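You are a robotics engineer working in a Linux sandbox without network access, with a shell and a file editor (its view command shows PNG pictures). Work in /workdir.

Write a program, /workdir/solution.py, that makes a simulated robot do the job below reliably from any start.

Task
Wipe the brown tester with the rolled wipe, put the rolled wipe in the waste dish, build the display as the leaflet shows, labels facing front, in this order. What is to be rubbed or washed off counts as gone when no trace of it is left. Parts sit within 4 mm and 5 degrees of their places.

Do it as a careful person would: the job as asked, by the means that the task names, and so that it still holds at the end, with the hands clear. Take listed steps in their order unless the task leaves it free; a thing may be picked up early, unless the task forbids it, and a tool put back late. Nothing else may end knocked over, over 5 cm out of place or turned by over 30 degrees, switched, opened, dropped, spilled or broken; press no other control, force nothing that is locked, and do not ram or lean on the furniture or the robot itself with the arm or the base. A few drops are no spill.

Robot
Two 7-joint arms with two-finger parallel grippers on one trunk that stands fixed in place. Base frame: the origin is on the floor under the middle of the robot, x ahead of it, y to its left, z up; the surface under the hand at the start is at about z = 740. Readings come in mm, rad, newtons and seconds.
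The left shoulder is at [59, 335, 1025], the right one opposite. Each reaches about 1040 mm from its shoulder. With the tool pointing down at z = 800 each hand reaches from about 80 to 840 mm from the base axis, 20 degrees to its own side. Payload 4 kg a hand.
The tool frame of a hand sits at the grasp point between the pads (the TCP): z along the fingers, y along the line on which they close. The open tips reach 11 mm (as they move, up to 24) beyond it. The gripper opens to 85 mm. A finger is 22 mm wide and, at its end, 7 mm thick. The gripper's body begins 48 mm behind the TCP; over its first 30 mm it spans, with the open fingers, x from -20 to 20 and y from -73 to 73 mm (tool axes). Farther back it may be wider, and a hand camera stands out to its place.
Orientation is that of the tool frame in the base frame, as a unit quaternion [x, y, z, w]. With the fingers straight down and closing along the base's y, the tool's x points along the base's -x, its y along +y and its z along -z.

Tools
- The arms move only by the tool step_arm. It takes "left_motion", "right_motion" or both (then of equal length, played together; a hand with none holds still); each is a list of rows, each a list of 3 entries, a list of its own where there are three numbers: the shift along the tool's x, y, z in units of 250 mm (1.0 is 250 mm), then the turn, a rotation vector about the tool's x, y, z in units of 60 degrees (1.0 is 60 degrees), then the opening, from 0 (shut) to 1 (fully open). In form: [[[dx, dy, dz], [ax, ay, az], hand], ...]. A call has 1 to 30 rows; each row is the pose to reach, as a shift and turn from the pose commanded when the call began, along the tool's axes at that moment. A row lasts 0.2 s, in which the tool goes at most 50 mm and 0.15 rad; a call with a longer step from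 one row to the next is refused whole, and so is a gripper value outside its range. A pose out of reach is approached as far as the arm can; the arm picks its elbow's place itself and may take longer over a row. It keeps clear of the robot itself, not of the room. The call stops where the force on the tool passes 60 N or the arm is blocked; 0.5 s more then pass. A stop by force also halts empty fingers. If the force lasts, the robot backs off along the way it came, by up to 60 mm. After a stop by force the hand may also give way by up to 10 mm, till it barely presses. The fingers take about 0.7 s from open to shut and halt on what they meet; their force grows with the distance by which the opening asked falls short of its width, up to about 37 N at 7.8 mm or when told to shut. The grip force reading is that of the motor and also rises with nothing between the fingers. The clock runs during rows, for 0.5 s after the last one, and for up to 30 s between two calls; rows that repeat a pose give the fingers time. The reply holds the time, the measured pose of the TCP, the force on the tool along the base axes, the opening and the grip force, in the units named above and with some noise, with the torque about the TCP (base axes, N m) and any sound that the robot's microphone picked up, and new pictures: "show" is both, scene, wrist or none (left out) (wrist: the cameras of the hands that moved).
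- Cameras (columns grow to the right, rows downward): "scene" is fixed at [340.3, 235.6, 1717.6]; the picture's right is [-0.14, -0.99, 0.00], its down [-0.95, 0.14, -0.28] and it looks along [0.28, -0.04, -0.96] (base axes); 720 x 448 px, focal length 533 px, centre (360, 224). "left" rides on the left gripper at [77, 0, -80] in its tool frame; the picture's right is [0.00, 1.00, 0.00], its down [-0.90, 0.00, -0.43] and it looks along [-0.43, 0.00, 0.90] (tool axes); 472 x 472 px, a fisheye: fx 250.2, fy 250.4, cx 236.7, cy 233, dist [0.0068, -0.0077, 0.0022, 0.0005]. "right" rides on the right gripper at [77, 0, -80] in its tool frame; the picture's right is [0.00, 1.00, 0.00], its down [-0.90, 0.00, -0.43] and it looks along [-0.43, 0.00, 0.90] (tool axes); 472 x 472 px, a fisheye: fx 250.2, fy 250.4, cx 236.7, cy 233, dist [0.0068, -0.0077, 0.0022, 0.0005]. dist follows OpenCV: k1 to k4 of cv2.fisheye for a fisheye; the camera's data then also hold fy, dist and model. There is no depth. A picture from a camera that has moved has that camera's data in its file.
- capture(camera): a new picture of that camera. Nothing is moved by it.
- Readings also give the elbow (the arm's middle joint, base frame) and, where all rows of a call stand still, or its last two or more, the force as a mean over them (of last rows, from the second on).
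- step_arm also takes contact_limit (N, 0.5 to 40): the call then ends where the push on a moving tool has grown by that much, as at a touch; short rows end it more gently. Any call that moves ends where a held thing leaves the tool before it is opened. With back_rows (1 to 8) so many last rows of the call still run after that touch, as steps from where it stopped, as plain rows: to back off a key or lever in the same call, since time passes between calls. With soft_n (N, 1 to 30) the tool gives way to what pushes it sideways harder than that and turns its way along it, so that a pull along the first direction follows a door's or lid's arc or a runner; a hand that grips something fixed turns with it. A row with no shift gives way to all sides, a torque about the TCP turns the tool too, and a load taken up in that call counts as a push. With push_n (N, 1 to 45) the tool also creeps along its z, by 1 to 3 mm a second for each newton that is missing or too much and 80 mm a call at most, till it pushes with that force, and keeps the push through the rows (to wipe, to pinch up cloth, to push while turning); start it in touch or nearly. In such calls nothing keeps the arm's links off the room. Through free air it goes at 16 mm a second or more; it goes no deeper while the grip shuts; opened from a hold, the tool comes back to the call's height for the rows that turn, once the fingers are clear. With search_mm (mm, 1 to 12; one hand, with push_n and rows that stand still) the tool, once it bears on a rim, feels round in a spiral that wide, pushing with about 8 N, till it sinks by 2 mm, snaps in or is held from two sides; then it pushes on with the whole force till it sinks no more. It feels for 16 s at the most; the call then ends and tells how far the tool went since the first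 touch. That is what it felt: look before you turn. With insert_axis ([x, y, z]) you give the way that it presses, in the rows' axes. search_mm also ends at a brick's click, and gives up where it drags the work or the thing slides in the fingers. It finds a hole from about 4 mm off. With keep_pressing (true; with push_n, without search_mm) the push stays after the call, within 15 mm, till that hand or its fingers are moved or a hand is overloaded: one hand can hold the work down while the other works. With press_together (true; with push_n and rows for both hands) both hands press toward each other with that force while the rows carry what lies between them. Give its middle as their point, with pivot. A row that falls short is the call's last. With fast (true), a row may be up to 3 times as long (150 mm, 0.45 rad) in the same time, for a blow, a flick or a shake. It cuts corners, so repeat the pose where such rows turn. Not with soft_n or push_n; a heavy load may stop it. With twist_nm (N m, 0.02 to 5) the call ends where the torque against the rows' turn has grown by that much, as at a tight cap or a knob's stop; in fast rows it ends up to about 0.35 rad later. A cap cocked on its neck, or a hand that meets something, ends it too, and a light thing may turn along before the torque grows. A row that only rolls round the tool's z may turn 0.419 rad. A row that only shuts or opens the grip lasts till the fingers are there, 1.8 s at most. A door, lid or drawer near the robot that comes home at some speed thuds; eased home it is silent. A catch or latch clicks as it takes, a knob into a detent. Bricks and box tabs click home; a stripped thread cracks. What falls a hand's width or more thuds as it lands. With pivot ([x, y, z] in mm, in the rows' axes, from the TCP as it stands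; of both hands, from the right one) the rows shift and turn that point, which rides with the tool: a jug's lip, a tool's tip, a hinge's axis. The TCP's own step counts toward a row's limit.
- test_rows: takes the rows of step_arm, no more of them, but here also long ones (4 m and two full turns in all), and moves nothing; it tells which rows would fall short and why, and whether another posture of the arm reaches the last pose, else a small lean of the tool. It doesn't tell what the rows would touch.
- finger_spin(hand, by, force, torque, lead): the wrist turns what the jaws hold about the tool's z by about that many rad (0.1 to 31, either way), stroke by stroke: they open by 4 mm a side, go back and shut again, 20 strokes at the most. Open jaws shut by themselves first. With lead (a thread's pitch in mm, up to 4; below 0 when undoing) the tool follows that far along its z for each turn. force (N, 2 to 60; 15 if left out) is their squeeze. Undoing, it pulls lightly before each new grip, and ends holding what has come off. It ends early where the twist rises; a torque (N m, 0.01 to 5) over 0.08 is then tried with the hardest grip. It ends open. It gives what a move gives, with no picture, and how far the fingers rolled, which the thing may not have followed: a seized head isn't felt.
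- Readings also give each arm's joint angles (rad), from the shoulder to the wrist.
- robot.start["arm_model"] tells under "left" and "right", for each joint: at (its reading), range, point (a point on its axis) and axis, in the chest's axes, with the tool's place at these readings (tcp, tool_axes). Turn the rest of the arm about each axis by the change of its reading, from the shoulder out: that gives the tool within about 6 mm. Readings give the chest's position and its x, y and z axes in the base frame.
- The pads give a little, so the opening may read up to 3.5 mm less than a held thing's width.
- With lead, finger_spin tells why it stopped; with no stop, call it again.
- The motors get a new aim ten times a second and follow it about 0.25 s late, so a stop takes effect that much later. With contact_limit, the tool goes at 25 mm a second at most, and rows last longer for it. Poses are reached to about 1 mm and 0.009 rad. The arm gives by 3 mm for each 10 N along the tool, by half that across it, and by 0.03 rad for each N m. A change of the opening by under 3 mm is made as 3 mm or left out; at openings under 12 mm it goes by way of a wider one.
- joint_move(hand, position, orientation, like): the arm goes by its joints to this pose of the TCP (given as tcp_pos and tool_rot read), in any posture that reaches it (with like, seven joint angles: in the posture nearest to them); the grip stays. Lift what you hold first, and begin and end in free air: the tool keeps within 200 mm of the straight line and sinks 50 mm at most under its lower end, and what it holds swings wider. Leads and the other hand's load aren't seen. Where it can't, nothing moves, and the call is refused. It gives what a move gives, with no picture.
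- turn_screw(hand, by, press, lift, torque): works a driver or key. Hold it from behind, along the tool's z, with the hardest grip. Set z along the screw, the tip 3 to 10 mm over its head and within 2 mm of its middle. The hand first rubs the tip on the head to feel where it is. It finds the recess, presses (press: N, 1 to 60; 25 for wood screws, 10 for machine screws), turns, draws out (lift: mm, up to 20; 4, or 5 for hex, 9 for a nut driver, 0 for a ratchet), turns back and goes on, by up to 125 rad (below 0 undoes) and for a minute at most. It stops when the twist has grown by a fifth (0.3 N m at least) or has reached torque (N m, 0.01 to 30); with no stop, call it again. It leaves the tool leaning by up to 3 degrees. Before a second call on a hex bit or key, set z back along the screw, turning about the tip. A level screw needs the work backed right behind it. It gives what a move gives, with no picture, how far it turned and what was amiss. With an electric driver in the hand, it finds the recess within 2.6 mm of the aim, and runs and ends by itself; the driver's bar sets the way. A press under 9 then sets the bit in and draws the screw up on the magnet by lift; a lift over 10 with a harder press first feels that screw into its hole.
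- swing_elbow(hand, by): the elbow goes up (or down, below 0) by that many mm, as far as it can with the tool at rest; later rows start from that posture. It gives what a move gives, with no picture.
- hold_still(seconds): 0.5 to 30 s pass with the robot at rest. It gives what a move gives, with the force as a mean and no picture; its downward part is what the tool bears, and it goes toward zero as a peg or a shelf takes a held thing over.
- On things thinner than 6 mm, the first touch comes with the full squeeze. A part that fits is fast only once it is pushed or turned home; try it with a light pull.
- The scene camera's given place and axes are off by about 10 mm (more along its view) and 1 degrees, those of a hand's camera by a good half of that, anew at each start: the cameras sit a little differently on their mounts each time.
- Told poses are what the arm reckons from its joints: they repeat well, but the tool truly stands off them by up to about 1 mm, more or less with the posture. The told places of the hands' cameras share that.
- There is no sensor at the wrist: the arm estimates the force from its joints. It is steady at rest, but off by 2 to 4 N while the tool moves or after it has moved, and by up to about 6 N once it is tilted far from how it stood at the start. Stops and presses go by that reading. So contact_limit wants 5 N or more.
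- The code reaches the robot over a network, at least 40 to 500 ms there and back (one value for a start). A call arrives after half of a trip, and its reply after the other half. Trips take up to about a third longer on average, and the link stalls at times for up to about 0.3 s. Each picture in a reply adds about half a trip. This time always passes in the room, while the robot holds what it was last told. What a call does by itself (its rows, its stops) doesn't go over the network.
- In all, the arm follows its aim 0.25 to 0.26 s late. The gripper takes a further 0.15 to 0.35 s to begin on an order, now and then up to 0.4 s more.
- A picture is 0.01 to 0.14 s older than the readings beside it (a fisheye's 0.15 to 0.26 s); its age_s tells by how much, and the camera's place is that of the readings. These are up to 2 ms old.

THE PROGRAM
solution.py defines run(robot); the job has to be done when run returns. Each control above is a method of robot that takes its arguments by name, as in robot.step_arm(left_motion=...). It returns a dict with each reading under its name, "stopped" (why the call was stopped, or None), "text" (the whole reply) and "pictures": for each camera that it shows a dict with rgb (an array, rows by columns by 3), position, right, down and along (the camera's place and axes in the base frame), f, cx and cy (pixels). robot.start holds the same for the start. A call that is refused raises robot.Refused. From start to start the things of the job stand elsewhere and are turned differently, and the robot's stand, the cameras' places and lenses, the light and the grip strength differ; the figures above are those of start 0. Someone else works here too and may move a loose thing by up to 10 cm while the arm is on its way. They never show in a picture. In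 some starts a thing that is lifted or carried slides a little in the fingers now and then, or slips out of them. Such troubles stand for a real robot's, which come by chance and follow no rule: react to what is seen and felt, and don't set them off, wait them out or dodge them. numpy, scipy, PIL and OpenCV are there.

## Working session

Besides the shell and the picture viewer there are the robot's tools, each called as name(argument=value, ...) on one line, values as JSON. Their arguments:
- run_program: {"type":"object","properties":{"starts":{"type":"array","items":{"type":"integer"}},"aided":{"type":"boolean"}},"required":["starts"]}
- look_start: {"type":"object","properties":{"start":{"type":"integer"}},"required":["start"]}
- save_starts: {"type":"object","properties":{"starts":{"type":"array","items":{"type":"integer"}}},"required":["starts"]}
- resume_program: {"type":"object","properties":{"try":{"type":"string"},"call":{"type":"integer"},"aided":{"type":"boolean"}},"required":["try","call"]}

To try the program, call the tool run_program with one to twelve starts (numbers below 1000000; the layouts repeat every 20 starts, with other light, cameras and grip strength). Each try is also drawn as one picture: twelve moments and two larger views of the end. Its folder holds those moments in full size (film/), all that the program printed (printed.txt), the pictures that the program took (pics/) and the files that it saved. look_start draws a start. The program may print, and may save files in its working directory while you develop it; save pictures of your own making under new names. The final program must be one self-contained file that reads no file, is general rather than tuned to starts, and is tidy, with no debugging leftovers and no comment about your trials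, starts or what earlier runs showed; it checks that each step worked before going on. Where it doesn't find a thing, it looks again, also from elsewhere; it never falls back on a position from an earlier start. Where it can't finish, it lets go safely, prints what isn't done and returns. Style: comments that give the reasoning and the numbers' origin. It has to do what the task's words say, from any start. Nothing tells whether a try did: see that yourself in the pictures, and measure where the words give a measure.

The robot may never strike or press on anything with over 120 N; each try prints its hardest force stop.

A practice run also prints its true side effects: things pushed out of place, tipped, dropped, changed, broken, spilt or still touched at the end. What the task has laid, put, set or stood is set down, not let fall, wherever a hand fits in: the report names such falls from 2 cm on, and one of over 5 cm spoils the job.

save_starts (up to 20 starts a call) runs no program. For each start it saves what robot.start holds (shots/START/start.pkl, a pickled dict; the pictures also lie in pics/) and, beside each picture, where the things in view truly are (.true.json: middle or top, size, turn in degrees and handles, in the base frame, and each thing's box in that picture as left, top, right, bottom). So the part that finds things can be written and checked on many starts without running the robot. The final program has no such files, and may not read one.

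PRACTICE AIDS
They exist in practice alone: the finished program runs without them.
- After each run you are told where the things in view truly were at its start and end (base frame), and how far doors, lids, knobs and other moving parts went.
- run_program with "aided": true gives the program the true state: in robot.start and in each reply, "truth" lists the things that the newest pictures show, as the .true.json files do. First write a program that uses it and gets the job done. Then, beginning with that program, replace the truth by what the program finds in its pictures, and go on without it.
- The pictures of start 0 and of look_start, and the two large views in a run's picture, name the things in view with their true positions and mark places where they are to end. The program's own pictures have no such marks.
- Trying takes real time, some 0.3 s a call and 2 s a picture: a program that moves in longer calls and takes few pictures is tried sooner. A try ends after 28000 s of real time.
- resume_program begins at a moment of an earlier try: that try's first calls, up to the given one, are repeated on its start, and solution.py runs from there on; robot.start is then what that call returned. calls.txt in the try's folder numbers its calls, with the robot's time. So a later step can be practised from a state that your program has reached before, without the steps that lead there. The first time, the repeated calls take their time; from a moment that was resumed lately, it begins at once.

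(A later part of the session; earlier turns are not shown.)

```bash
cd /workdir; cat src/d_motion* src/e_finder*
```

```text
# ---------------------------------------------------------------------------
# Motion. Link lengths, shoulders and joint limits are those of arm_model.
# ---------------------------------------------------------------------------

UPPER_ARM, FOREARM, HAND_LENGTH = 420.8, 314.4, 309.5
FULL_STRETCH = UPPER_ARM + FOREARM - 6
JOINT_LIMITS = np.array([3.054, 2.199, 3.054, 2.53, 3.054, 2.042, 3.054])
CAMERA_AT = np.array([77.0, 0, -80])
DOWN = np.diag([1.0, -1, -1])  # fingers down, camera on the +x side
# The table, the leaflet, which leans away from x = 835 on, and the robot's own chest.
ROOM = [box((460, 1300), 1000, (0, TABLE)), box((830, 900), 1000, (0, 790)), box((890, 1300), 1000, (0, 950)),
        box(100, 400, (0, 1100))]


class Trouble(Exception):
    """A step went wrong in a way that another try may mend."""


class NoWay(Trouble):
    """No free way leads to a pose."""


class Moved(Trouble):
    """A thing is not where it was."""

    def __init__(self, thing):
        super().__init__(f"the {thing.name} is not where it was")
        self.thing = thing


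class Dropped(Moved):
    """A thing has slipped out of the fingers."""


class Thing:
    """Something on the table. `spread` is how freely it stands (see Fit)."""

    def __init__(self, name, shape, pose, spread, views=()):
        self.name, self.shape, self.pose, self.spread = name, shape, pose, spread
        self.views = list(views)  # the pictures that show it where it now is
        self.least_support = 0.32  # one close picture gives 0.4 to 0.8 on the thing, under 0.3 beside it
        self.facing = 0  # for a tester: the evidence that its label is on its -y side
        self.colours = None  # for a tester: those of its body and of its cap

    @property
    def has_fallen(self):
        return self.pose.tilt > 10


class Arm:
    """One arm. All poses are in a frame common to both: as told, plus `bias`."""

    def __init__(self, name, readings):
        self.name, self.side = name, 1 if name == "left" else -1
        self.shoulder = np.array([60, 335.4 * self.side, 1024.7])
        self.bias = np.zeros(3)
        self.load = self.hold = self.grip = None  # the thing in the fingers, its pose in tool axes, the grip
        self.read(readings)
        self.aim, self.opening = self.pose, 85

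    def read(self, reply):
        def own(reading):
            return np.array(reply[f"{self.name}_{reading}"], float)

        self.pose = Pose(own("tcp_pos") + self.bias, Rotation.from_quat(own("tool_rot")).as_matrix())
        self.joints, self.elbow, self.gap = own("joint angles"), own("elbow"), float(own("opening"))
        self.force = own("ft_force")
        if self.load:
            self.load.pose = self.pose * self.hold

    def motion(self, offsets):
        """Rows for step_arm, in its units of 250 mm, 60 degrees and the full opening."""
        return {f"{self.name}_motion": [[(d[:3] / 250).tolist(), (d[3:] / np.radians(60)).tolist(),
                                         float(self.opening / 85)] for d in offsets]}

    def solids(self):
        """The hand with the wrist, the forearm and the upper arm."""
        found = [(self.pose, hand_boxes(self.gap) + WRIST_BOXES)]
        for end in (self.pose.at((0, 0, -HAND_LENGTH)), self.shoulder):
            along = Rotation.align_vectors([end - self.elbow], [Z])[0].as_matrix()
            found.append((Pose(self.elbow, along), [box(55, 55, (-50, np.linalg.norm(end - self.elbow) + 45))]))
        return found

    def body(self):
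        """The hand and its load, as solids in tool axes."""
        if self.load:
            return [(Pose(), hand_boxes(self.gap) + WRIST_BOXES), (self.hold, self.load.shape.boxes)]
        return [(Pose(), hand_boxes(self.opening) + WRIST_BOXES)]

    def outward(self, point):
        return unit((point - self.shoulder) * FLAT)

    def leaning(self, point, camera_turn, lean):
        """Fingers down at a point, with the wrist leaning back toward the shoulder."""
        outward = self.outward(point)
        return turn(np.cross(outward, Z), lean) @ turn(Z, azimuth(outward) + camera_turn) @ DOWN

    def stretch(self, pose):
        return np.linalg.norm(pose.p - HAND_LENGTH * pose.R[:, 2] - self.shoulder)

    def within_reach(self, pose):
        """The pose, leaned back about its TCP as far as the arm's length asks."""
        for _ in range(30):
            excess = self.stretch(pose) - FULL_STRETCH
            if excess < 0.3:
                break
            pose = pose.turned(turn(unit(np.cross(self.shoulder - pose.p, pose.R[:, 2])), excess / 5.4))
        return pose

    def links(self, poses, swivel=33):
        """The axes of upper arm and forearm for each pose. The robot holds its elbow about 33 degrees outward."""
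        reach = np.array([pose.at((0, 0, -HAND_LENGTH)) for pose in poses]) - self.shoulder
        length, ahead = np.linalg.norm(reach, axis=1, keepdims=True), unit(reach)
        up = unit(Z - ahead[:, 2:] * ahead)
        out = np.cos(np.radians(swivel)) * up + self.side * np.sin(np.radians(swivel)) * np.cross(up, ahead)
        cosine = np.minimum((UPPER_ARM ** 2 - FOREARM ** 2 + length ** 2) / (2 * length * UPPER_ARM), 0.9999)
        upper = cosine * ahead + np.sqrt(1 - cosine ** 2) * out
        fore = unit(reach - UPPER_ARM * upper)
        hinge = unit(np.cross(upper, fore))
        return [np.stack([np.cross(hinge, link), hinge, link], 2) for link in (upper, fore)]

    def postures(self, poses):
        """Joint angles for each pose: shoulder and wrist are both z-y-z Euler joints."""
        def euler(M):
            return [np.arctan2(M[:, 1, 2], M[:, 0, 2]), np.arccos(np.clip(M[:, 2, 2], -1, 1)),
                    np.arctan2(M[:, 2, 1], -M[:, 2, 0])]

        upper, fore = self.links(poses)
        elbow = np.arccos((upper[:, :, 2] * fore[:, :, 2]).sum(1))
        wrist = fore.transpose(0, 2, 1) @ np.array([pose.R for pose in poses]) * (-1, -1, 1)
        angles = np.stack([*euler(upper), elbow, *euler(wrist)], 1)
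        return angles * ((-1, 1, 1, 1, 1, 1, 1) if self.side > 0 else (1, 1, -1, 1, -1, 1, -1))

    def strain(self, poses, onward=False):
        """0 for an easy pose, growing toward the joints' ends, infinite beyond them.

        With `onward` the poses are a way that starts from the joints as they stand.
        """
        angles = self.postures(poses)
        if onward:
            angles = np.unwrap(np.vstack([self.joints, angles]), axis=0)[1:]
        room = np.column_stack([JOINT_LIMITS[3:] - np.abs(angles[:, 3:]), np.abs(angles[:, 5])])
        stretch = np.array([self.stretch(pose) for pose in poses])
        cost = (np.maximum(1 - room / (0.4, 0.8, 0.3, 0.9, 0.7), 0) ** 2).sum(1)
        cost += np.maximum(1 - (FULL_STRETCH - stretch) / 30, 0) ** 2
        return np.where((room > (0.05, 0.2, 0.05, 0.2, 0.15)).all(1) & (stretch < FULL_STRETCH + 0.5), cost, np.inf)


def straight(start, end, step=25, angle=0.14):
    """Rows from one pose to another; a row may go 50 mm and 0.15 rad at most."""
    d = start.offset(end)
    count = int(max(np.linalg.norm(d[:3]) / step, np.linalg.norm(d[3:]) / angle)) + 1
    return [start.toward(end, (k + 1) / count) for k in range(count)]


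def chain(poses, step=25):
    return [row for a, b in zip(poses, poses[1:]) for row in straight(a, b, step)]


def lean_and_yaw(R):
    """Splits an orientation into the lean from straight down and the turn about the fingers."""
    lean = unit(np.cross(R[:, 2], Z)) * np.arccos(np.clip(-R[2, 2], -1, 1))
    return lean, azimuth((spin(lean).T @ R)[:, 0])


def righting(pose, about):
    """Rows that turn a leaning tool about a point until its fingers are down."""
    return chain([pose.turned(spin(-lean_and_yaw(pose.R)[0] * k), about) for k in np.linspace(0, 1, 5)])


def routes(arm, start, goal):
    """Ways from start to goal, easiest first: up, across (perhaps along a lane near the robot), down.

    A load is carried low, and over the table.
    """
    (lean_a, yaw_a), (lean_b, yaw_b) = lean_and_yaw(start.R), lean_and_yaw(goal.R)
    # The last joint can't pass the place where the camera faces the shoulder.
    roll = np.degrees(arm.joints[6] - arm.postures([goal])[0, 6]) * arm.side
    sweep = roll + wrap(yaw_b - yaw_a - roll)
    turning_rows = (abs(sweep) + np.degrees(np.linalg.norm(lean_b - lean_a))) / 7.5
    (xa, ya, za), (xb, yb, zb) = start.p, goal.p
    lanes = itertools.product((585, 540) if arm.load else (585, 500, 420),
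                              ((ya, yb), ((ya + yb) / 2, yb), (ya, (ya + yb) / 2)))
    tracks = [[(xa, ya), (xb, yb)]] + [[(xa, ya), (x, y1), (x, y2), (xb, yb)] for x, (y1, y2) in lanes]
    plans = [np.array([start.p, goal.p])] + [np.insert(track, 2, max(za, zb) + rise, axis=1)
                                             for rise in (0, 25, 50, 80, 115, 155, 200) for track in tracks]

    def marks(points):
        return np.r_[0, np.cumsum(np.linalg.norm(np.diff(points, axis=0), axis=1) + 1e-6)]

    for plan in sorted(plans, key=lambda plan: marks([start.p, *plan, goal.p])[-1] + 3 * bool(arm.load) * plan[:, 2].max()):
        along = marks(plan)
        shares = np.linspace(0, 1, int(max(along[-1] / 25, turning_rows)) + 2)
        points = np.transpose([np.interp(shares * along[-1], along, column) for column in plan.T])
        across = [Pose(point, spin(lean_a + (lean_b - lean_a) * k) @ turn(Z, yaw_a + sweep * k) @ DOWN)
                  for point, k in zip(points, shares)]
        rows = [start, *straight(start, across[0]), *across[1:], *straight(across[-1], goal)]
        yield chain([arm.within_reach(row) for row in rows], 45)


class Mover:
    """Moves the arms among the things that are known so far."""

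    def __init__(self, robot):
        self.robot = robot
        self.left, self.right = self.arms = Arm("left", robot.start), Arm("right", robot.start)
        self.things, self.room = {}, ROOM

    def other(self, arm):
        return self.right if arm is self.left else self.left

    def solids(self, arm=None, skip=()):
        """The things, and the arm other than `arm`, as solids."""
        found = [(thing.pose, thing.shape.boxes) for thing in self.things.values() if thing not in skip]
        return found + self.other(arm).solids() if arm else found

    def gaps(self, arm, poses):
        return clearance(poses, arm.body(), [(Pose(), self.room), *self.solids(arm, [arm.load])])

    def call(self, control, **arguments):
        reply = getattr(self.robot, control)(**arguments)
        for arm in self.arms:
            arm.read(reply)
        for arm in self.arms:
            if arm.load and arm.gap < arm.grip.width / 2:
                thing, arm.load = arm.load, None
                for each in self.arms:
                    each.aim = each.pose
                raise Dropped(thing)
        return reply

    def play(self, paths, **options):
        """Plays rows of poses, one list for each arm. Returns whether a touch ended them."""
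        count = max(map(len, paths.values()))
        paths = {arm: path + path[-1:] * (count - len(path)) for arm, path in paths.items()}
        done = 0
        while done < count:
            offsets = {arm: np.array([arm.aim.offset(row) for row in path[done:done + 30]])
                       for arm, path in paths.items()}
            # A call's turn is kept under half a circle, where a rotation vector would flip.
            size = min(np.cumprod(np.linalg.norm(d[:, 3:], axis=1) < 2.9).sum() for d in offsets.values())
            motions = {key: rows for arm in paths for key, rows in arm.motion(offsets[arm][:size]).items()}
            reply = self.call("step_arm", **motions, **options)
            done += size
            short = [arm for arm, path in paths.items()
                     if (np.abs(path[done - 1].offset(arm.pose)) > (8, 8, 8, 0.1, 0.1, 0.1)).any()]
            for arm, path in paths.items():
                arm.aim = arm.pose if reply["stopped"] or arm in short else path[done - 1]
            if reply["stopped"]:
                if "as was asked" in reply["stopped"]:
                    return True
                if "left the tool" in reply["stopped"]:
                    self.call("hold_still", seconds=1.5)  # the fingers shut, which tells who lost the thing
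                raise Trouble(reply["stopped"])
            if short:
                raise NoWay(f"the {short[0].name} arm fell short of its aim")
        return False

    def move(self, arm, pose, step=25, **options):
        return self.play({arm: straight(arm.aim, pose, step) + [pose]}, **options)

    def set_opening(self, arm, opening):
        arm.opening = opening
        self.play({arm: [arm.aim]})

    def settle(self, arm, pose, step=25):
        """Goes to a pose and works off most of the mm or so by which the arm misses it."""
        for _ in range(3):
            self.move(arm, pose, step)
            if np.linalg.norm(arm.pose.at([0, 0, 60]) - pose.at([0, 0, 60])) < 0.6:
                break
            arm.aim = arm.aim.toward(arm.pose, 0.6)

    def lift(self, arm, rise, step=15):
        self.play({arm: chain([arm.aim] + [arm.within_reach(row) for row in straight(arm.aim, arm.aim + rise * Z, step)])})

    def route(self, arm, goal):
        """The easiest way that keeps 25 mm from everything, or else the roomiest.

        Near its two ends a way may be as tight as they are.
        """
        ends = self.gaps(arm, [arm.aim, goal])
        best, least = None, np.inf
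        for rank, rows in enumerate(routes(arm, arm.aim, goal)):
            if least < 0.1 + 0.005 * rank:
                break
            strain = arm.strain(rows, onward=True)
            strain = strain[np.isfinite(strain).argmax():]
            if np.isinf(strain).any():
                continue
            from_ends = np.linalg.norm([[row.p - end.p for end in (arm.aim, goal)] for row in rows], axis=2)
            wanted = np.minimum((ends + 0.12 * from_ends).min(1), 25)
            lack = (np.maximum(wanted - self.gaps(arm, rows), 0) / np.maximum(wanted, 4)).max()
            cost = lack + 0.25 * (strain.max() - strain[[0, -1]].max()) + 0.005 * rank
            if lack < 0.5 and cost < least:
                best, least = rows, cost
        if best is None:
            raise NoWay(f"the {arm.name} arm has no free way to {goal.p.round()}")
        return best

    def travel(self, arm, goal):
        if (np.abs(arm.aim.offset(goal)) < (4, 4, 4, 0.05, 0.05, 0.05)).all():
            self.move(arm, goal)
            return
        if arm.joints[5] < 0:  # `postures` doesn't hold for a wrist that is bent backward
            rows = righting(arm.aim, (arm.load or arm).pose.p)
            if clearance(rows, arm.body(), self.other(arm).solids()).min() < 15:
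                self.park(self.other(arm))
            self.play({arm: rows})
        self.play({arm: self.route(arm, goal) + [goal]})

    def lean_into(self, arm, goal, about):
        """Comes to a pose with the fingers down first, and then leaning about a point.
< truncated lines 316-354 >
...cheek": (CHEEK, -45, -49.5), "second cheek": (CHEEK, 45, -97), "rail": (RAIL, 0, -144.5),
         "dish": (DISH, 30, -198.5)}
# Each label has a patch that differs between front and back (a barcode, a fruit, beans): colour
# channel, heights, angles, heights of a plain band, and the log ratio above which it is the back.
MARKS = {"pink": (1, (74, 78, 82), (-21, -17, 17, 21), (91, 94), 0.45),
         "teal": (0, (79, 81, 83), (-21, -17, 17, 21), (91, 94), 0.45),
         "orange": (2, (55, 58, 61), (-6, 0, 6), (44, 46), -0.35),
         "grey": (1, (66, 68, 70), (-19, -15, 15, 19), (78, 82), 0.33),
         "brown": (2, (38, 40, 42), (-18, 0, 18), (52, 55), -0.16)}


class Finder(Mover):
    """Looks with the hand cameras: the right one serves the tray, the left one the parts' board."""

    def __init__(self, robot):
        super().__init__(robot)
        self.mounts = {arm.name: Pose() for arm in self.arms}
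        self.homes = []  # where the testers stood at first

    def snap(self, arm):
        """A picture is up to 0.26 s old, so it is taken after a row at rest."""
        picture = self.call("step_arm", show="wrist", **arm.motion([np.zeros(6)]))["pictures"][arm.name]
        view = View(arm.name, picture, [(arm.pose, hand_boxes(arm.gap)), *self.other(arm).solids()], self.mounts)
        view.told += arm.bias
        return view

    def look(self, arm, thing, points, bearing, elevation, distance):
        """A picture of some points of a thing, from as near to the given side as the arm gets."""
        middle, solids = points.mean(0), self.solids(arm, [thing, arm.load])
        # The picture is free from 30 degrees before the tool's z (10 with a load) to 25 behind it.
        centre, width = ((8, 0), (8, 25)) if arm.load else ((-8, 0), (18, 25))
        poses, costs = [], []
        for swing, rise in itertools.product((0, 20, -20, 45, -45), (0, 12, 25)):
            back = turn(Z, bearing + swing) @ turn(Y, -elevation - rise) @ X
            eye = middle + distance * back
            loss = (swing / 40) ** 2 + (rise / 20) ** 2 + 4 * (1 - in_sight(eye, points, solids).mean())
            for share, yaw in itertools.product((0, 0.4, 0.7, 1), range(0, 360, 30)):
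                R = turn(unit(np.cross(Z, back)), (90 - elevation - rise) * share) @ turn(Z, yaw) @ DOWN
                pose = arm.within_reach(Pose(eye - R @ CAMERA_AT, R))
                ray = pose.local(middle) - CAMERA_AT
                off = (np.degrees(np.arctan2(ray[:2], ray[2])) - centre) / width
                poses.append(pose)
                costs.append(loss + off @ off + np.linalg.norm(arm.aim.offset(pose)[3:]) / 4)
        costs = np.array(costs) + 5 * arm.strain(poses)
        free = (k for k in np.argsort(costs) if costs[k] < 9 and self.gaps(arm, [poses[k]])[0] > 25)
        for k in itertools.islice(free, 8):
            with contextlib.suppress(NoWay):
                self.travel(arm, poses[k])
                return self.snap(arm)
        raise NoWay(f"the {arm.name} camera can't be brought to see {middle.round()}")

    def look_around(self, arm, thing, point):
        """Up to three pictures of the surroundings of a point."""
        views = []
        for swing, elevation in ((-65, 55), (0, 65), (65, 55)):
            with contextlib.suppress(NoWay):
                views.append(self.look(arm, thing, point[None], azimuth(-arm.outward(point)) + swing, elevation, 290))
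        return views or self.sweep(arm)

    def sweep(self, arm):
        """Six pictures of the arm's own half of the table, from over 100 mm above everything."""
        views, middle = [], 135 + 295 * arm.side
        self.park(self.other(arm))
        for x, y, camera_turn, lean in ((520, 190, 90, 0), (570, 20, 80, 5), (540, -160, 90, 10),
                                        (600, -30, 0, 5), (560, -100, -80, 10), (450, 40, -90, 20)):
            point = np.array([x, middle + y * arm.side, 1000.0])
            self.travel(arm, arm.within_reach(Pose(point, arm.leaning(point, camera_turn * arm.side, lean))))
            views.append(self.snap(arm))
        return views

    def calibrated_sweep(self, arm, base=None):
        """A sweep, and pictures of the base with the hand turned three ways to calibrate the camera."""
        for _ in range(3):
            views = self.sweep(arm)
            if base is None:
                base = search(BASE, views, (640, 100, TABLE), (150, 300), np.arange(-178, 0, 4), 1, cell=3)[0][0]
            for camera_turn in (-100, 0, 100):
                R = arm.leaning(base.p, camera_turn * arm.side, 20)
                self.travel(arm, arm.within_reach(Pose(base.p - R @ (CAMERA_AT + (-55, 0, 295)), R)))
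                views.append(self.snap(arm))
            mount, base, sightings = calibrate(views, base)
            if sightings >= 3:
                self.mounts[arm.name] = mount
                return views, base
            base = None
        raise Trouble("the display's base was not found")

    def confirmed(self, shape, views, guesses, skip=()):
        """Those guesses that fit the pictures and are not inside a known thing, best first."""
        solids, (low, high) = self.solids(skip=skip), shape.boxes[0]
        core = [(Pose((low + high) / 2 * FLAT + (high[2] - 10) * Z), [box(1, 1, 1)])]
        fits = []
        for guess in guesses:
            spread = SLOTTED if isinstance(shape, Plate) else LYING if guess.tilt > 1 else STANDING
            fits.append((Fit(shape, guess, views, spread, solids), spread))
        chosen = []
        for fit, spread in sorted(fits, key=lambda entry: -entry[0].support):
            if fit.support > FOUND and fit.count > 40 and clearance([fit.pose], core, solids)[0] > 4:
                chosen.append(Thing(None, shape, fit.pose, spread, views))
                solids.append((fit.pose, shape.boxes))
        return chosen

    def guesses(self, shape, views, centre, reach, keep, skip=()):
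        radius = np.linalg.norm(shape.level_edges()[0][:, :2], axis=1).max()
        yaws = np.arange(-180, 180 if shape is CHEEK else 0, np.clip(250 / radius, 2, 15))
        return [pose for pose, _ in search(shape, views, centre, reach, yaws, keep, self.solids(skip=skip))]

    def seek(self, shape, views, centre, reach, keep):
        return self.confirmed(shape, views, self.guesses(shape, views, centre, reach, keep))

    def ring_colour(self, tester, depths, skip=()):
        """A tester's mean colour at some depths under its top."""
        heights, solids = tester.shape.height - np.array(depths), self.solids(skip=skip)
        colours, weights = zip(*(skin_colour(tester.shape, tester.pose, view, heights, range(0, 360, 20), solids)
                                 for view in tester.views))
        return np.average(colours, 0, np.add(weights, 1e-9)) + 1

    def is_called(self, candidate, name, skip=()):
        """Upright testers of one shape are told apart by their colour."""
        if candidate.shape not in TINTS:
            return True
        seen = np.log(self.ring_colour(candidate, (40, 34), skip) / self.ring_colour(candidate, (4, 2), skip))
        misses = {key: np.linalg.norm(seen - tint) for key, tint in TINTS[candidate.shape].items()}
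        return misses[name] == min(misses.values()) < 0.9

    def enter(self, name, candidates):
        thing = next((candidate for candidate in candidates if self.is_called(candidate, name)), None)
        if not thing:
            raise Trouble(f"the {name} was not found")
        if thing.shape in TINTS:
            cap = self.ring_colour(thing, (4, 2))
            thing.colours = cap * np.exp(TINTS[thing.shape][name]), cap
        thing.name, self.things[name] = name, thing

    def find_tray_things(self, views):
        centre, reach = (650, self.things["base"].pose.p[1] - 290, TRAY), (190, 260)
        for shape, names in TINTS.items():
            candidates = self.seek(shape, views, centre, reach, 8)
            for name in names:
                self.enter(name, candidates)
        self.enter("wipe", self.seek(WIPE, views, centre, reach, 6))

    def find_board_things(self, views):
        """The parts are packed with their print toward the robot."""
        self.enter("header", self.seek(HEADER, views, (650, self.things["base"].pose.p[1] + 310, TRAY), (190, 260), 3))
        header = self.things["header"].pose
        for name, (shape, x, y) in BOARD.items():
            place = standing(*header.p, header.yaw) * standing(x, y, 0, 0)
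            guesses = [place * standing(0, dy, 0, yaw) for dy in (0, 3, -3) for yaw in (0, 180)[:1 + (shape is CHEEK)]]
            self.enter(name, self.confirmed(shape, views, guesses) or self.seek(shape, views, place.p, (110, 110), 25))

    def survey(self):
        """Calibrates both cameras and finds everything."""
        self.things = {}
        self.room = [*ROOM, box((460, 900), 1000, (0, 900))]  # nothing on the table is taller than 160 mm
        for arm in self.arms:
            with contextlib.suppress(NoWay):
                self.park(arm)
        right_views, right_base = self.calibrated_sweep(self.right)
        left_views, base = self.calibrated_sweep(self.left, right_base)
        # The arms reckon up to 3 mm apart; the left one's frame is made the common one.
        shift = base.p - right_base.p
        self.right.bias += shift
        self.right.aim += shift
        self.right.pose += shift
        for view in right_views:
            view.told += shift
        self.things["base"] = Thing("base", BASE, base, STANDING)
        for arm, views, find in ((self.left, left_views, self.find_board_things),
                                 (self.right, right_views, self.find_tray_things)):
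            known = dict(self.things)
            try:
                find(views)
            except Trouble:
                self.things = known
                find(self.sweep(arm) + self.look_around(arm, None, np.array([650, base.p[1] + 300 * arm.side, 800])))
        self.room = ROOM
        self.homes = [self.things[name].pose.p for name in POCKETS]

    def refit(self, thing, views, spread=None):
        """Whether new pictures show the thing about where it is thought to be; its pose is refined."""
        spread, solids = spread or thing.spread, self.solids(skip=[thing])
        fit = Fit(thing.shape, thing.pose, views, spread, solids)
        if fit.support < thing.least_support or fit.count < 20:
            return False
        if thing.views and np.linalg.norm(fit.pose.p - thing.pose.p) < 4:
            views = thing.views[-9:] + views
            fit = Fit(thing.shape, thing.pose, views, spread, solids, (2, 1.5, 1, 1))
        thing.pose, thing.views = fit.pose, views
        return True

    def nearest_arm(self, thing):
        """The arm to look with: an empty one, if there is one."""
        return min(self.arms, key=lambda arm: (bool(arm.load), -arm.side * (thing.pose.p[1] - 60)))

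    def relocate(self, thing, views, reach, skip):
        """Searches the pictures for a thing near its last place: upright or, for a tester, fallen over."""
        (x, y, _), shape = thing.pose.p, thing.shape
        guesses = []
        for level in (TRAY, TABLE):
            guesses += self.guesses(shape, views, (x, y, level), (reach, reach), 8, skip)
        if isinstance(shape, Oval):
            guesses += tumbled(shape, thing.colours, PAPER_LABELS.get(thing.name, 0), views, (x, y), reach)
            guesses += [self.things["base"].pose * SEATS[name].pose for name in TINTS[shape]]
        for found in self.confirmed(shape, views, guesses, skip):
            if found.has_fallen or self.is_called(found, thing.name, skip):
                thing.pose, thing.spread, thing.views, thing.facing = found.pose, found.spread, views, 0
                return True
        return False

    def find_again(self, thing):
        """Looks for a thing that is not where it was, first nearby, then farther out.

        In falling it may have upset testers near it, so those are looked at too.
        """
        arm = self.nearest_arm(thing)
        self.park(self.other(arm))
        arm.opening = arm.opening if arm.load else 85
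        views = self.look_around(arm, thing, thing.pose.p * FLAT + (TRAY + 50) * Z)
        near = [each for each in map(self.things.get, POCKETS) if each not in (thing, self.left.load, self.right.load)
                and np.linalg.norm(each.pose.p - thing.pose.p) < 200]
        missing = []
        for each in [thing, *near]:
            fit = Fit(each.shape, each.pose, views, each.spread, self.solids(skip=[thing, each]))
            if fit.support < FOUND and (each is thing or fit.count > 60):
                missing.append(each)
            elif each is thing:
                thing.pose, thing.views = fit.pose, views
                thing.least_support *= 0.8  # a false alarm: in this light its edges are faint
        for reach in (115, 200, 330):
            for each in list(missing):
                if self.relocate(each, views, reach, missing):
                    missing.remove(each)
            if thing not in missing:
                return
            views = views + self.sweep(arm if reach < 200 else self.other(arm))
        raise Trouble(f"the {thing.name} can't be found")

    def read_label(self, thing, views):
        """Adds the pictures' evidence on which side is the front, and turns the pose to match."""
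        channel, heights, angles, plain, limit = MARKS[thing.name]
        for view, side in itertools.product(views, (1, -1)):
            (mark, a), (band, b) = (skin_colour(thing.shape, thing.pose, view, rows, np.add(angles, -90 * side),
                                                self.solids(skip=[thing])) for rows in (heights, plain))
            if min(a, b) > 0.2:
                thing.facing += side * min(a, b) * np.clip((limit - np.log(mark[channel] / band[channel])) / 0.2, -1, 1)
        if thing.facing < 0:
            thing.pose, thing.facing = thing.pose.turned(turn(Z, 180)), -thing.facing

    def settle_label(self, thing):
        """Looks at the tester's wide sides until it is clear which one bears the label."""
        arm = self.nearest_arm(thing)
        for elevation in (35, 50, 25):
            for side in sorted((1, -1), key=lambda side: -side * thing.pose.R[0, 1]):
                if thing.facing > 0.6:
                    return
                _, heights, angles, plain, _ = MARKS[thing.name]
                patch = thing.shape.surface(np.array([*heights, *plain])[:, None], np.add(angles, -90 * side))
                with contextlib.suppress(NoWay):
                    self.park(self.other(arm))
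                    view = self.look(arm, thing, thing.pose.at(patch.reshape(-1, 3)),
                                     azimuth(-side * thing.pose.R[:, 1]), elevation, 200)
                    if not self.refit(thing, [view]):
                        raise Moved(thing)
                    self.read_label(thing, [view])
```

```bash
cd /workdir; sed -n 312,340p src/d_motion.py; sed -n 1,16p src/e_finder.py; cat src/f_job.py
```

```text
        self.play({arm: self.route(arm, goal) + [goal]})

    def lean_into(self, arm, goal, about):
        """Comes to a pose with the fingers down first, and then leaning about a point.

        With the elbow at its highest the wrist simply bends backward. From any
        other place the elbow would swing far out and end at its joints' limits.
        """
        rows = righting(goal, about)[::-1]
        self.travel(arm, rows[0])
        if len(rows) > 6:
            self.call("swing_elbow", hand=arm.name, by=300)
        self.play({arm: chain([*rows, goal])})

    def park(self, arm):
        """Out of the other arm's way, high over the table's front corner. Only the wipe is taken along."""
        if arm.load and arm.load.shape is not WIPE:
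            return
        point = np.array([560 if arm.load else 450, 520 * arm.side, 1010.0])
        pose = Pose(point, arm.leaning(point, 60 * arm.side, 0))
        if np.linalg.norm(arm.aim.p - point) > 30:
            self.travel(arm, pose)
        # The elbow drifts from move to move; here there is room to bring it back.
        usual = arm.postures([pose])[0]
        if not arm.load and np.abs(arm.joints - usual).max() > 0.4:
            with contextlib.suppress(self.robot.Refused):
                self.call("joint_move", hand=arm.name, position=(point - arm.bias).tolist(),
                          orientation=Rotation.from_matrix(pose.R).as_quat().tolist(), like=usual.tolist())
                arm.aim = pose


# ---------------------------------------------------------------------------
# Finding the things and keeping track of them.
# ---------------------------------------------------------------------------

FOUND = 0.42  # over several pictures a shape has a support of 0.5 and more on its thing, 0.2 to 0.4 elsewhere
STANDING, SLOTTED, LYING = (3, 3, 0.3, 0.1, 0.1, 6), (3, 3, 0.3, 3, 0.1, 3), (4, 5, 4, 4, 5, 6)  # spreads, see Fit
# A tester's colour as the log ratio of body to cap, which no light, camera or dust changes by more than 0.3.
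TINTS = {TALL: {"pink": (-0.28, -0.95, -0.76), "teal": (-1.21, -0.53, -0.54), "orange": (-0.07, -0.5, -1.07)},
         SHORT: {"brown": (-0.72, -1, -1.32), "grey": (0.27, 0.22, 0.11)}}
PAPER_LABELS = {"orange": 89, "brown": 78}  # the heights of their upper edges; the other labels are printed on
# Where the holders and the dish are on the parts' board, as seen from the header.
BOARD = {"first cheek": (CHEEK, -45, -49.5), "second cheek": (CHEEK, 45, -97), "rail": (RAIL, 0, -144.5),
         "dish": (DISH, 30, -198.5)}
# Each label has a patch that differs between front and back (a barcode, a fruit, beans): colour


# ---------------------------------------------------------------------------
# Picking and placing.
# ---------------------------------------------------------------------------

PINCH = np.array([0, 0, 12.0])  # the middle of the pads, in tool axes
FINGERTIP = np.array([-11, 0, 24.0])  # the corner of the shut fingers that faces away from the camera
EDGE_ON = (0.3, 2, 0.3, 2, 0.1, 2)  # seen from the hand above it, a plate shows only how it stands sideways
STRIP_X = 510  # between the table's edge and the base


class Grip:
    """The tool's pose in a thing's axes, the width gripped and the opening to come in with."""

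    def __init__(self, point, yaw, tilt, width, play, cost=0, on_tool=PINCH):
        R = turn(Z, yaw) @ DOWN @ turn(Y, tilt)
        self.pose, self.width, self.opening = Pose(point - R @ on_tool, R), width, width + play
        self.cost = cost + (tilt / 35) ** 2


def side_grip(shape, yaw, tilt):
    """Across a tester's middle. It leaves the lid free, and can stand a lying tester up."""
    return Grip(68 * Z, yaw, tilt, 2 * shape.halves(72)[0], 20)


def grips_for(shape):
    """Plates are taken by their faces, testers from above, and the wipe by a pinch of its top."""
    tilts = (0, 12, -12, 24, -24, 36, -36)
    if shape is WIPE:
        return [Grip(np.array([x, 0, 7]), yaw, tilt, 3, 35, on_tool=FINGERTIP)
                for x, yaw in ((-10, 0), (10, 180)) for tilt in (30, 42, 54)]
    if isinstance(shape, Plate):
        spots = {CHEEK: [(28, 92)], HEADER: [(x, 86) for x in (0, 25, -25, 50, -50)],
                 RAIL: [(x, 31) for x in (0, 25, -25)]}[shape]
        return [Grip(np.array([x, 0, z]), yaw, tilt, shape.thickness, 9.5, (x / 60) ** 2)
                for x, z in spots for yaw in (0, 180) for tilt in tilts]
    z = {TALL: 131, SHORT: 95}[shape]  # where the sides are parallel
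    width, depth = 2 * np.array(shape.halves(z))
    return ([Grip(z * Z, yaw, tilt, *((width, 16, 0) if yaw % 180 else (depth, 18, 0.3)))
             for yaw in (0, 90, 180, 270) for tilt in tilts]
            + [side_grip(shape, yaw, tilt) for yaw in (90, 270) for tilt in (45, -45, 58, -58)])


class Builder(Finder):
    """Carries things from where they are to where they belong."""

    def __init__(self, robot):
        super().__init__(robot)
        self.doubts = []  # what was done but didn't pass its check

    def insist(self, step, *arguments):
        """Runs a step, and again after whatever went wrong in it has been looked into."""
        trouble = None
        for _ in range(8):
            try:
                if trouble:
                    self.recover(trouble)
                return step(*arguments)
            except (Trouble, self.robot.Refused) as new_trouble:
                trouble = new_trouble
        raise Trouble(str(trouble))

    def recover(self, trouble):
        """Gets the hands out of contact, and finds what has gone missing."""
        if isinstance(trouble, Dropped):
            thing = trouble.thing
            thing.pose, thing.views = standing(*thing.pose.p[:2], TRAY, thing.pose.yaw), []
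        for arm in self.arms:
            if not arm.load and arm.gap < 5:
                self.set_opening(arm, 30)
            gaps = self.gaps(arm, [arm.aim, arm.aim + 40 * Z])
            if gaps[0] < min(gaps[1], 12):
                self.lift(arm, 40)
        if isinstance(trouble, Moved):
            self.find_again(trouble.thing)

    def grip_costs(self, arm, thing, seat, grips):
        """How awkward each grip is with the thing at that seat; infinite where it won't do."""
        tools = [seat.pose * grip.pose for grip in grips]
        hovering = [seat.pose * Pose(seat.hover) * grip.pose for grip in grips]
        costs = np.maximum(arm.strain(tools), arm.strain(hovering)) + [grip.cost / 2 for grip in grips]
        solids = [(Pose(), self.room), *self.solids(skip=[thing, arm.load, self.other(arm).load])]
        for k in np.isfinite(costs).nonzero()[0]:
            hand = [(Pose(), hand_boxes(grips[k].opening) + WRIST_BOXES)]
            gap = clearance([tools[k], tools[k] + 25 * Z], hand, solids, 14).min()
            costs[k] += 3 * (1 - gap / 14) ** 2 if gap > 1.5 else np.inf
        return costs

    def stops(self, thing):
        """Free places to stand a tester: the strip of table before the base, and the testers' first places."""
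        middle = self.things["base"].pose.p[1]
        points = [(STRIP_X, middle + shift, TABLE) for shift in (0, 70, -70)] + self.homes
        poses = [standing(*point, yaw) for point in points for yaw in range(0, 360, 30)]
        gaps = clearance(poses, [(Pose(), thing.shape.boxes)], self.solids(skip=[thing]))
        return [Seat(pose) for pose, gap in zip(poses, gaps) if gap > 10]

    def plan(self, thing, seats):
        """The arm, the grip and the seat for the next carry of a thing toward one of some seats.

        Where no grip serves at both ends, a tester is first stood elsewhere to be gripped anew.
        """
        grips = grips_for(thing.shape)
        arms = [arm for arm in self.arms if not arm.load]

        def costs_at(seat):
            return np.array([self.grip_costs(arm, thing, seat, grips) for arm in arms])

        here, there = costs_at(Seat(thing.pose)), [costs_at(seat) for seat in seats]
        options = [((here + costs).min() + np.linalg.norm(seat.pose.p - thing.pose.p) / 500, here + costs, seat)
                   for costs, seat in zip(there, seats)]
        if isinstance(thing.shape, Oval) and min(option[0] for option in options) > 4:
            for stop in self.stops(thing):
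                between = costs_at(stop)
                options.append(((here + between).min() + (between + np.min(there, 0)).min() + 3, here + between, stop))
        cost, costs, seat = min(options, key=lambda option: option[0])
        if np.isinf(cost):
            raise Trouble(f"no grip takes the {thing.name} to its place")
        arm, grip = np.unravel_index(costs.argmin(), costs.shape)
        return arms[arm], grips[grip], seat

    def grasp(self, arm, thing, grip):
        """Looks from above and again before the fingers shut, in case the thing was moved."""
        arm.opening = grip.opening
        self.travel(arm, arm.within_reach(thing.pose * grip.pose + 60 * Z))
        for lowered in (False, True):
            if lowered and self.move(arm, thing.pose * grip.pose, 20, contact_limit=12):
                raise Moved(thing)
            if isinstance(thing.shape, Plate):
                thing.views = []
            if not self.refit(thing, [self.snap(arm)], EDGE_ON if isinstance(thing.shape, Plate) else None):
                raise Moved(thing)
        self.settle(arm, thing.pose * grip.pose)
        self.set_opening(arm, 0)
        if not max(grip.width - 4.5, grip.width / 2) < arm.gap < grip.width + 3:  # the pads give by up to 3.5 mm
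            self.set_opening(arm, grip.opening)
            raise Moved(thing)
        arm.load, arm.hold, arm.grip = thing, grip.pose.inverse(), grip

    def pick(self, arm, thing, grip, rise=45):
        self.park(self.other(arm))
        self.grasp(arm, thing, grip)
        way = thing.pose.R[:, 2] if isinstance(thing.shape, Plate) else Z  # a plate leans in its holder
        self.move(arm, arm.within_reach(arm.aim + rise * way), rise / 3.5)

    def release(self, arm, opening=None):
        arm.load = None
        self.set_opening(arm, opening or arm.grip.opening)
        self.lift(arm, 60)

    def anchored(self, view):
        """The view, shifted by the mm or so that it takes to agree with the base's known place."""
        base = self.things["base"]
        fit = Fit(BASE, base.pose, [view], (2, 2, 1, 0.2, 0.2, 0.2), self.solids(skip=[base]))
        if fit.count > 80 and fit.support > 0.32:
            view.told = base.pose * fit.pose.inverse() * view.told
        elif fit.count > 200 and fit.support < base.least_support:
            raise Moved(base)
        return view

    def side_view(self, arm, thing):
        """A plate is seen by its face, a tester from the front; both from a little to the arm's own side."""
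        if isinstance(thing.shape, Oval):
            return self.look(arm, thing, thing.pose.at(thing.shape.skin[::6, ::12].reshape(-1, 3)),
                             180 - 45 * arm.side, 30, 270)
        normal = thing.pose.R[:, 1] * -np.sign(thing.pose.R[:, 1] @ (1, -arm.side, 0))
        swing, elevation = (20, 35) if thing.shape is CHEEK else (-20, 22)
        return self.look(arm, thing, thing.pose.at(thing.shape.edges[0]), azimuth(normal) + swing * arm.side, elevation, 260)

    def two_views(self, arm, thing):
        """Pictures of a thing that is in or under a hand: one of each hand, if the other one gets there."""
        views, thing.views = [], []
        with contextlib.suppress(NoWay):
            views.append(self.side_view(self.other(arm), thing))
        return [self.anchored(view) for view in [*views, self.snap(arm)]]

    def gauge(self, arm, views):
        """The load's pose as the pictures show it. Between the pads it can swing, and slide by their length."""
        thing, closing = arm.load, np.abs(arm.hold.R[1])  # the fingers' line, in the load's axes
        # A plate lies flat against the pads, so its yaw is the tool's; a tester can roll between them.
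        turning = (0.3, 0.3, 2.5 if isinstance(thing.shape, Oval) else 0.04) + 4 * closing
        solids, fits = self.solids(skip=[thing]), []
        for slide, swing in itertools.product(range(-7, 29, 7), range(-12, 13, 6)):
            guess = (thing.pose * Pose(-slide * Z)).turned(turn(arm.pose.R[:, 1], swing), arm.pose.at(PINCH))
            fit = Fit(thing.shape, guess, views, (*(4 - 3.3 * closing), *turning), solids)
            fits.append((fit.support - 0.004 * (abs(slide) + abs(swing)), fit))  # in doubt it has stayed put
        _, fit = max(fits, key=lambda entry: entry[0])
        if fit.support < thing.least_support or fit.count < 20:
            thing.least_support *= 0.8
            raise Trouble(f"the {thing.name} is not seen well in the fingers")
        return fit.pose

    def measure_hold(self, arm):
        arm.load.pose = self.gauge(arm, self.two_views(arm, arm.load))
        arm.hold = arm.pose.inverse() * arm.load.pose

    def place(self, arm, seat):
        """Measures how the load sits in the fingers and lowers it into its seat by touch."""
        thing = arm.load

        def tool(*shift):
            return seat.pose * Pose(shift) * arm.hold.inverse()

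        for x, y in ((0, 0), (0, 0), (1, 0.5), (-1, -0.5), (-1, 0.5), (1, -0.5), (2, 0), (-2, 0), (0, 1.5), (0, -1.5)):
            self.travel(arm, arm.within_reach(tool(*seat.hover)))
            self.measure_hold(arm)
            for rim, below in zip(seat.rims, (*seat.rims[1:], -12)):
                self.settle(arm, tool(x, y, rim + 4), 10)
                if self.move(arm, tool(x, y, below + 4), 8, contact_limit=8):
                    break
            if thing.shape in (HEADER, RAIL):
                self.measure_hold(arm)  # caught at one end, it swings in the fingers without being felt
            if thing.pose.p[2] < seat.pose.p[2] + 3.5 and thing.pose.tilt < 4:
                thing.spread = SLOTTED if isinstance(thing.shape, Plate) else STANDING
                return self.release(arm)
            self.move(arm, arm.aim + (seat.pose.p[2] + seat.rims[0] + 12 - thing.pose.p[2]) * Z, 10)
        raise Trouble(f"the {thing.name} won't go in")

    def carry(self, thing, seats):
        """Brings a thing to one of some seats and returns that seat. It is looked at once it stands."""
        for _ in range(3):
            arm = next((arm for arm in self.arms if arm.load is thing), None)
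            if not arm:
                arm, grip, seat = self.plan(thing, seats)
                self.pick(arm, thing, grip)
            else:
                choices = seats + (self.stops(thing) if isinstance(thing.shape, Oval) else [])
                seat = min(choices, key=lambda seat: 20 * (seat not in seats)
                           + self.grip_costs(arm, thing, seat, [arm.grip])[0])
            self.place(arm, seat)
            lean = 0.2 if thing.shape is RAIL else 3  # too low for its lean to show; the notches keep it upright
            if not self.refit(thing, self.two_views(arm, thing), (3, 3, 3, lean, 3, 3) if seat.rims[0] else STANDING):
                raise Moved(thing)
            if seat in seats:
                return seat
        raise Trouble(f"the {thing.name} doesn't get to its place")

    def is_seated(self, thing, share=1):
        """Whether a part is within that share of the task's 4 mm and 5 degrees of its place."""
        goal, middle = self.things["base"].pose * SEATS[thing.name].pose, np.mean(thing.shape.boxes, (0, 1))
        return (np.linalg.norm(thing.pose.at(middle) - goal.at(middle)) < 4 * share
                and np.degrees(np.linalg.norm(goal.offset(thing.pose)[3:])) < 5 * share)

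    def install(self, name):
        """Brings a part to its place in the display, and sets it again if it doesn't sit well."""
        thing, base = self.things[name], self.things["base"]
        for share in (0.85, 1, 1):
            if name in MARKS and thing not in (self.left.load, self.right.load):
                if thing.has_fallen:
                    self.carry(thing, self.stops(thing))
                self.settle_label(thing)
            self.carry(thing, [SEATS[name].on(base.pose)])
            base.least_support = 0  # from now on the parts hide and shade too much of it to tell that it has moved
            if self.is_seated(thing, share):
                return
        self.doubts.append(f"the {name} may not sit in its place")

    def review(self):
        """A last look at the whole display, from both sides."""
        parts, views = [self.things[name] for name in SEATS], []
        points = np.array([part.pose.at(np.mean(part.shape.boxes, (0, 1))) for part in parts])
        for arm in self.arms:
            self.park(self.other(arm))
            views += [self.anchored(self.look(arm, None, points, 180 - swing * arm.side, elevation, 300))
                      for swing, elevation in ((50, 35), (15, 50))]
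        for part in parts:
            part.views = []
            if not self.refit(part, views, STANDING) or not self.is_seated(part, 1.2):
                self.doubts.append(f"the {part.name} may not sit in its place")

    def let_go(self):
        """Sets down whatever is held and takes the hands away."""
        for arm in self.arms:
            with contextlib.suppress(Trouble, self.robot.Refused):
                if arm.load and isinstance(arm.load.shape, Oval):
                    self.carry(arm.load, self.stops(arm.load))
            with contextlib.suppress(Trouble, self.robot.Refused):
                if arm.load:
                    self.move(arm, arm.aim + (TABLE - arm.load.pose.p[2]) * Z, contact_limit=8)
                    self.release(arm)
        for arm in self.arms:
            with contextlib.suppress(Trouble, self.robot.Refused):
                self.park(arm)
```

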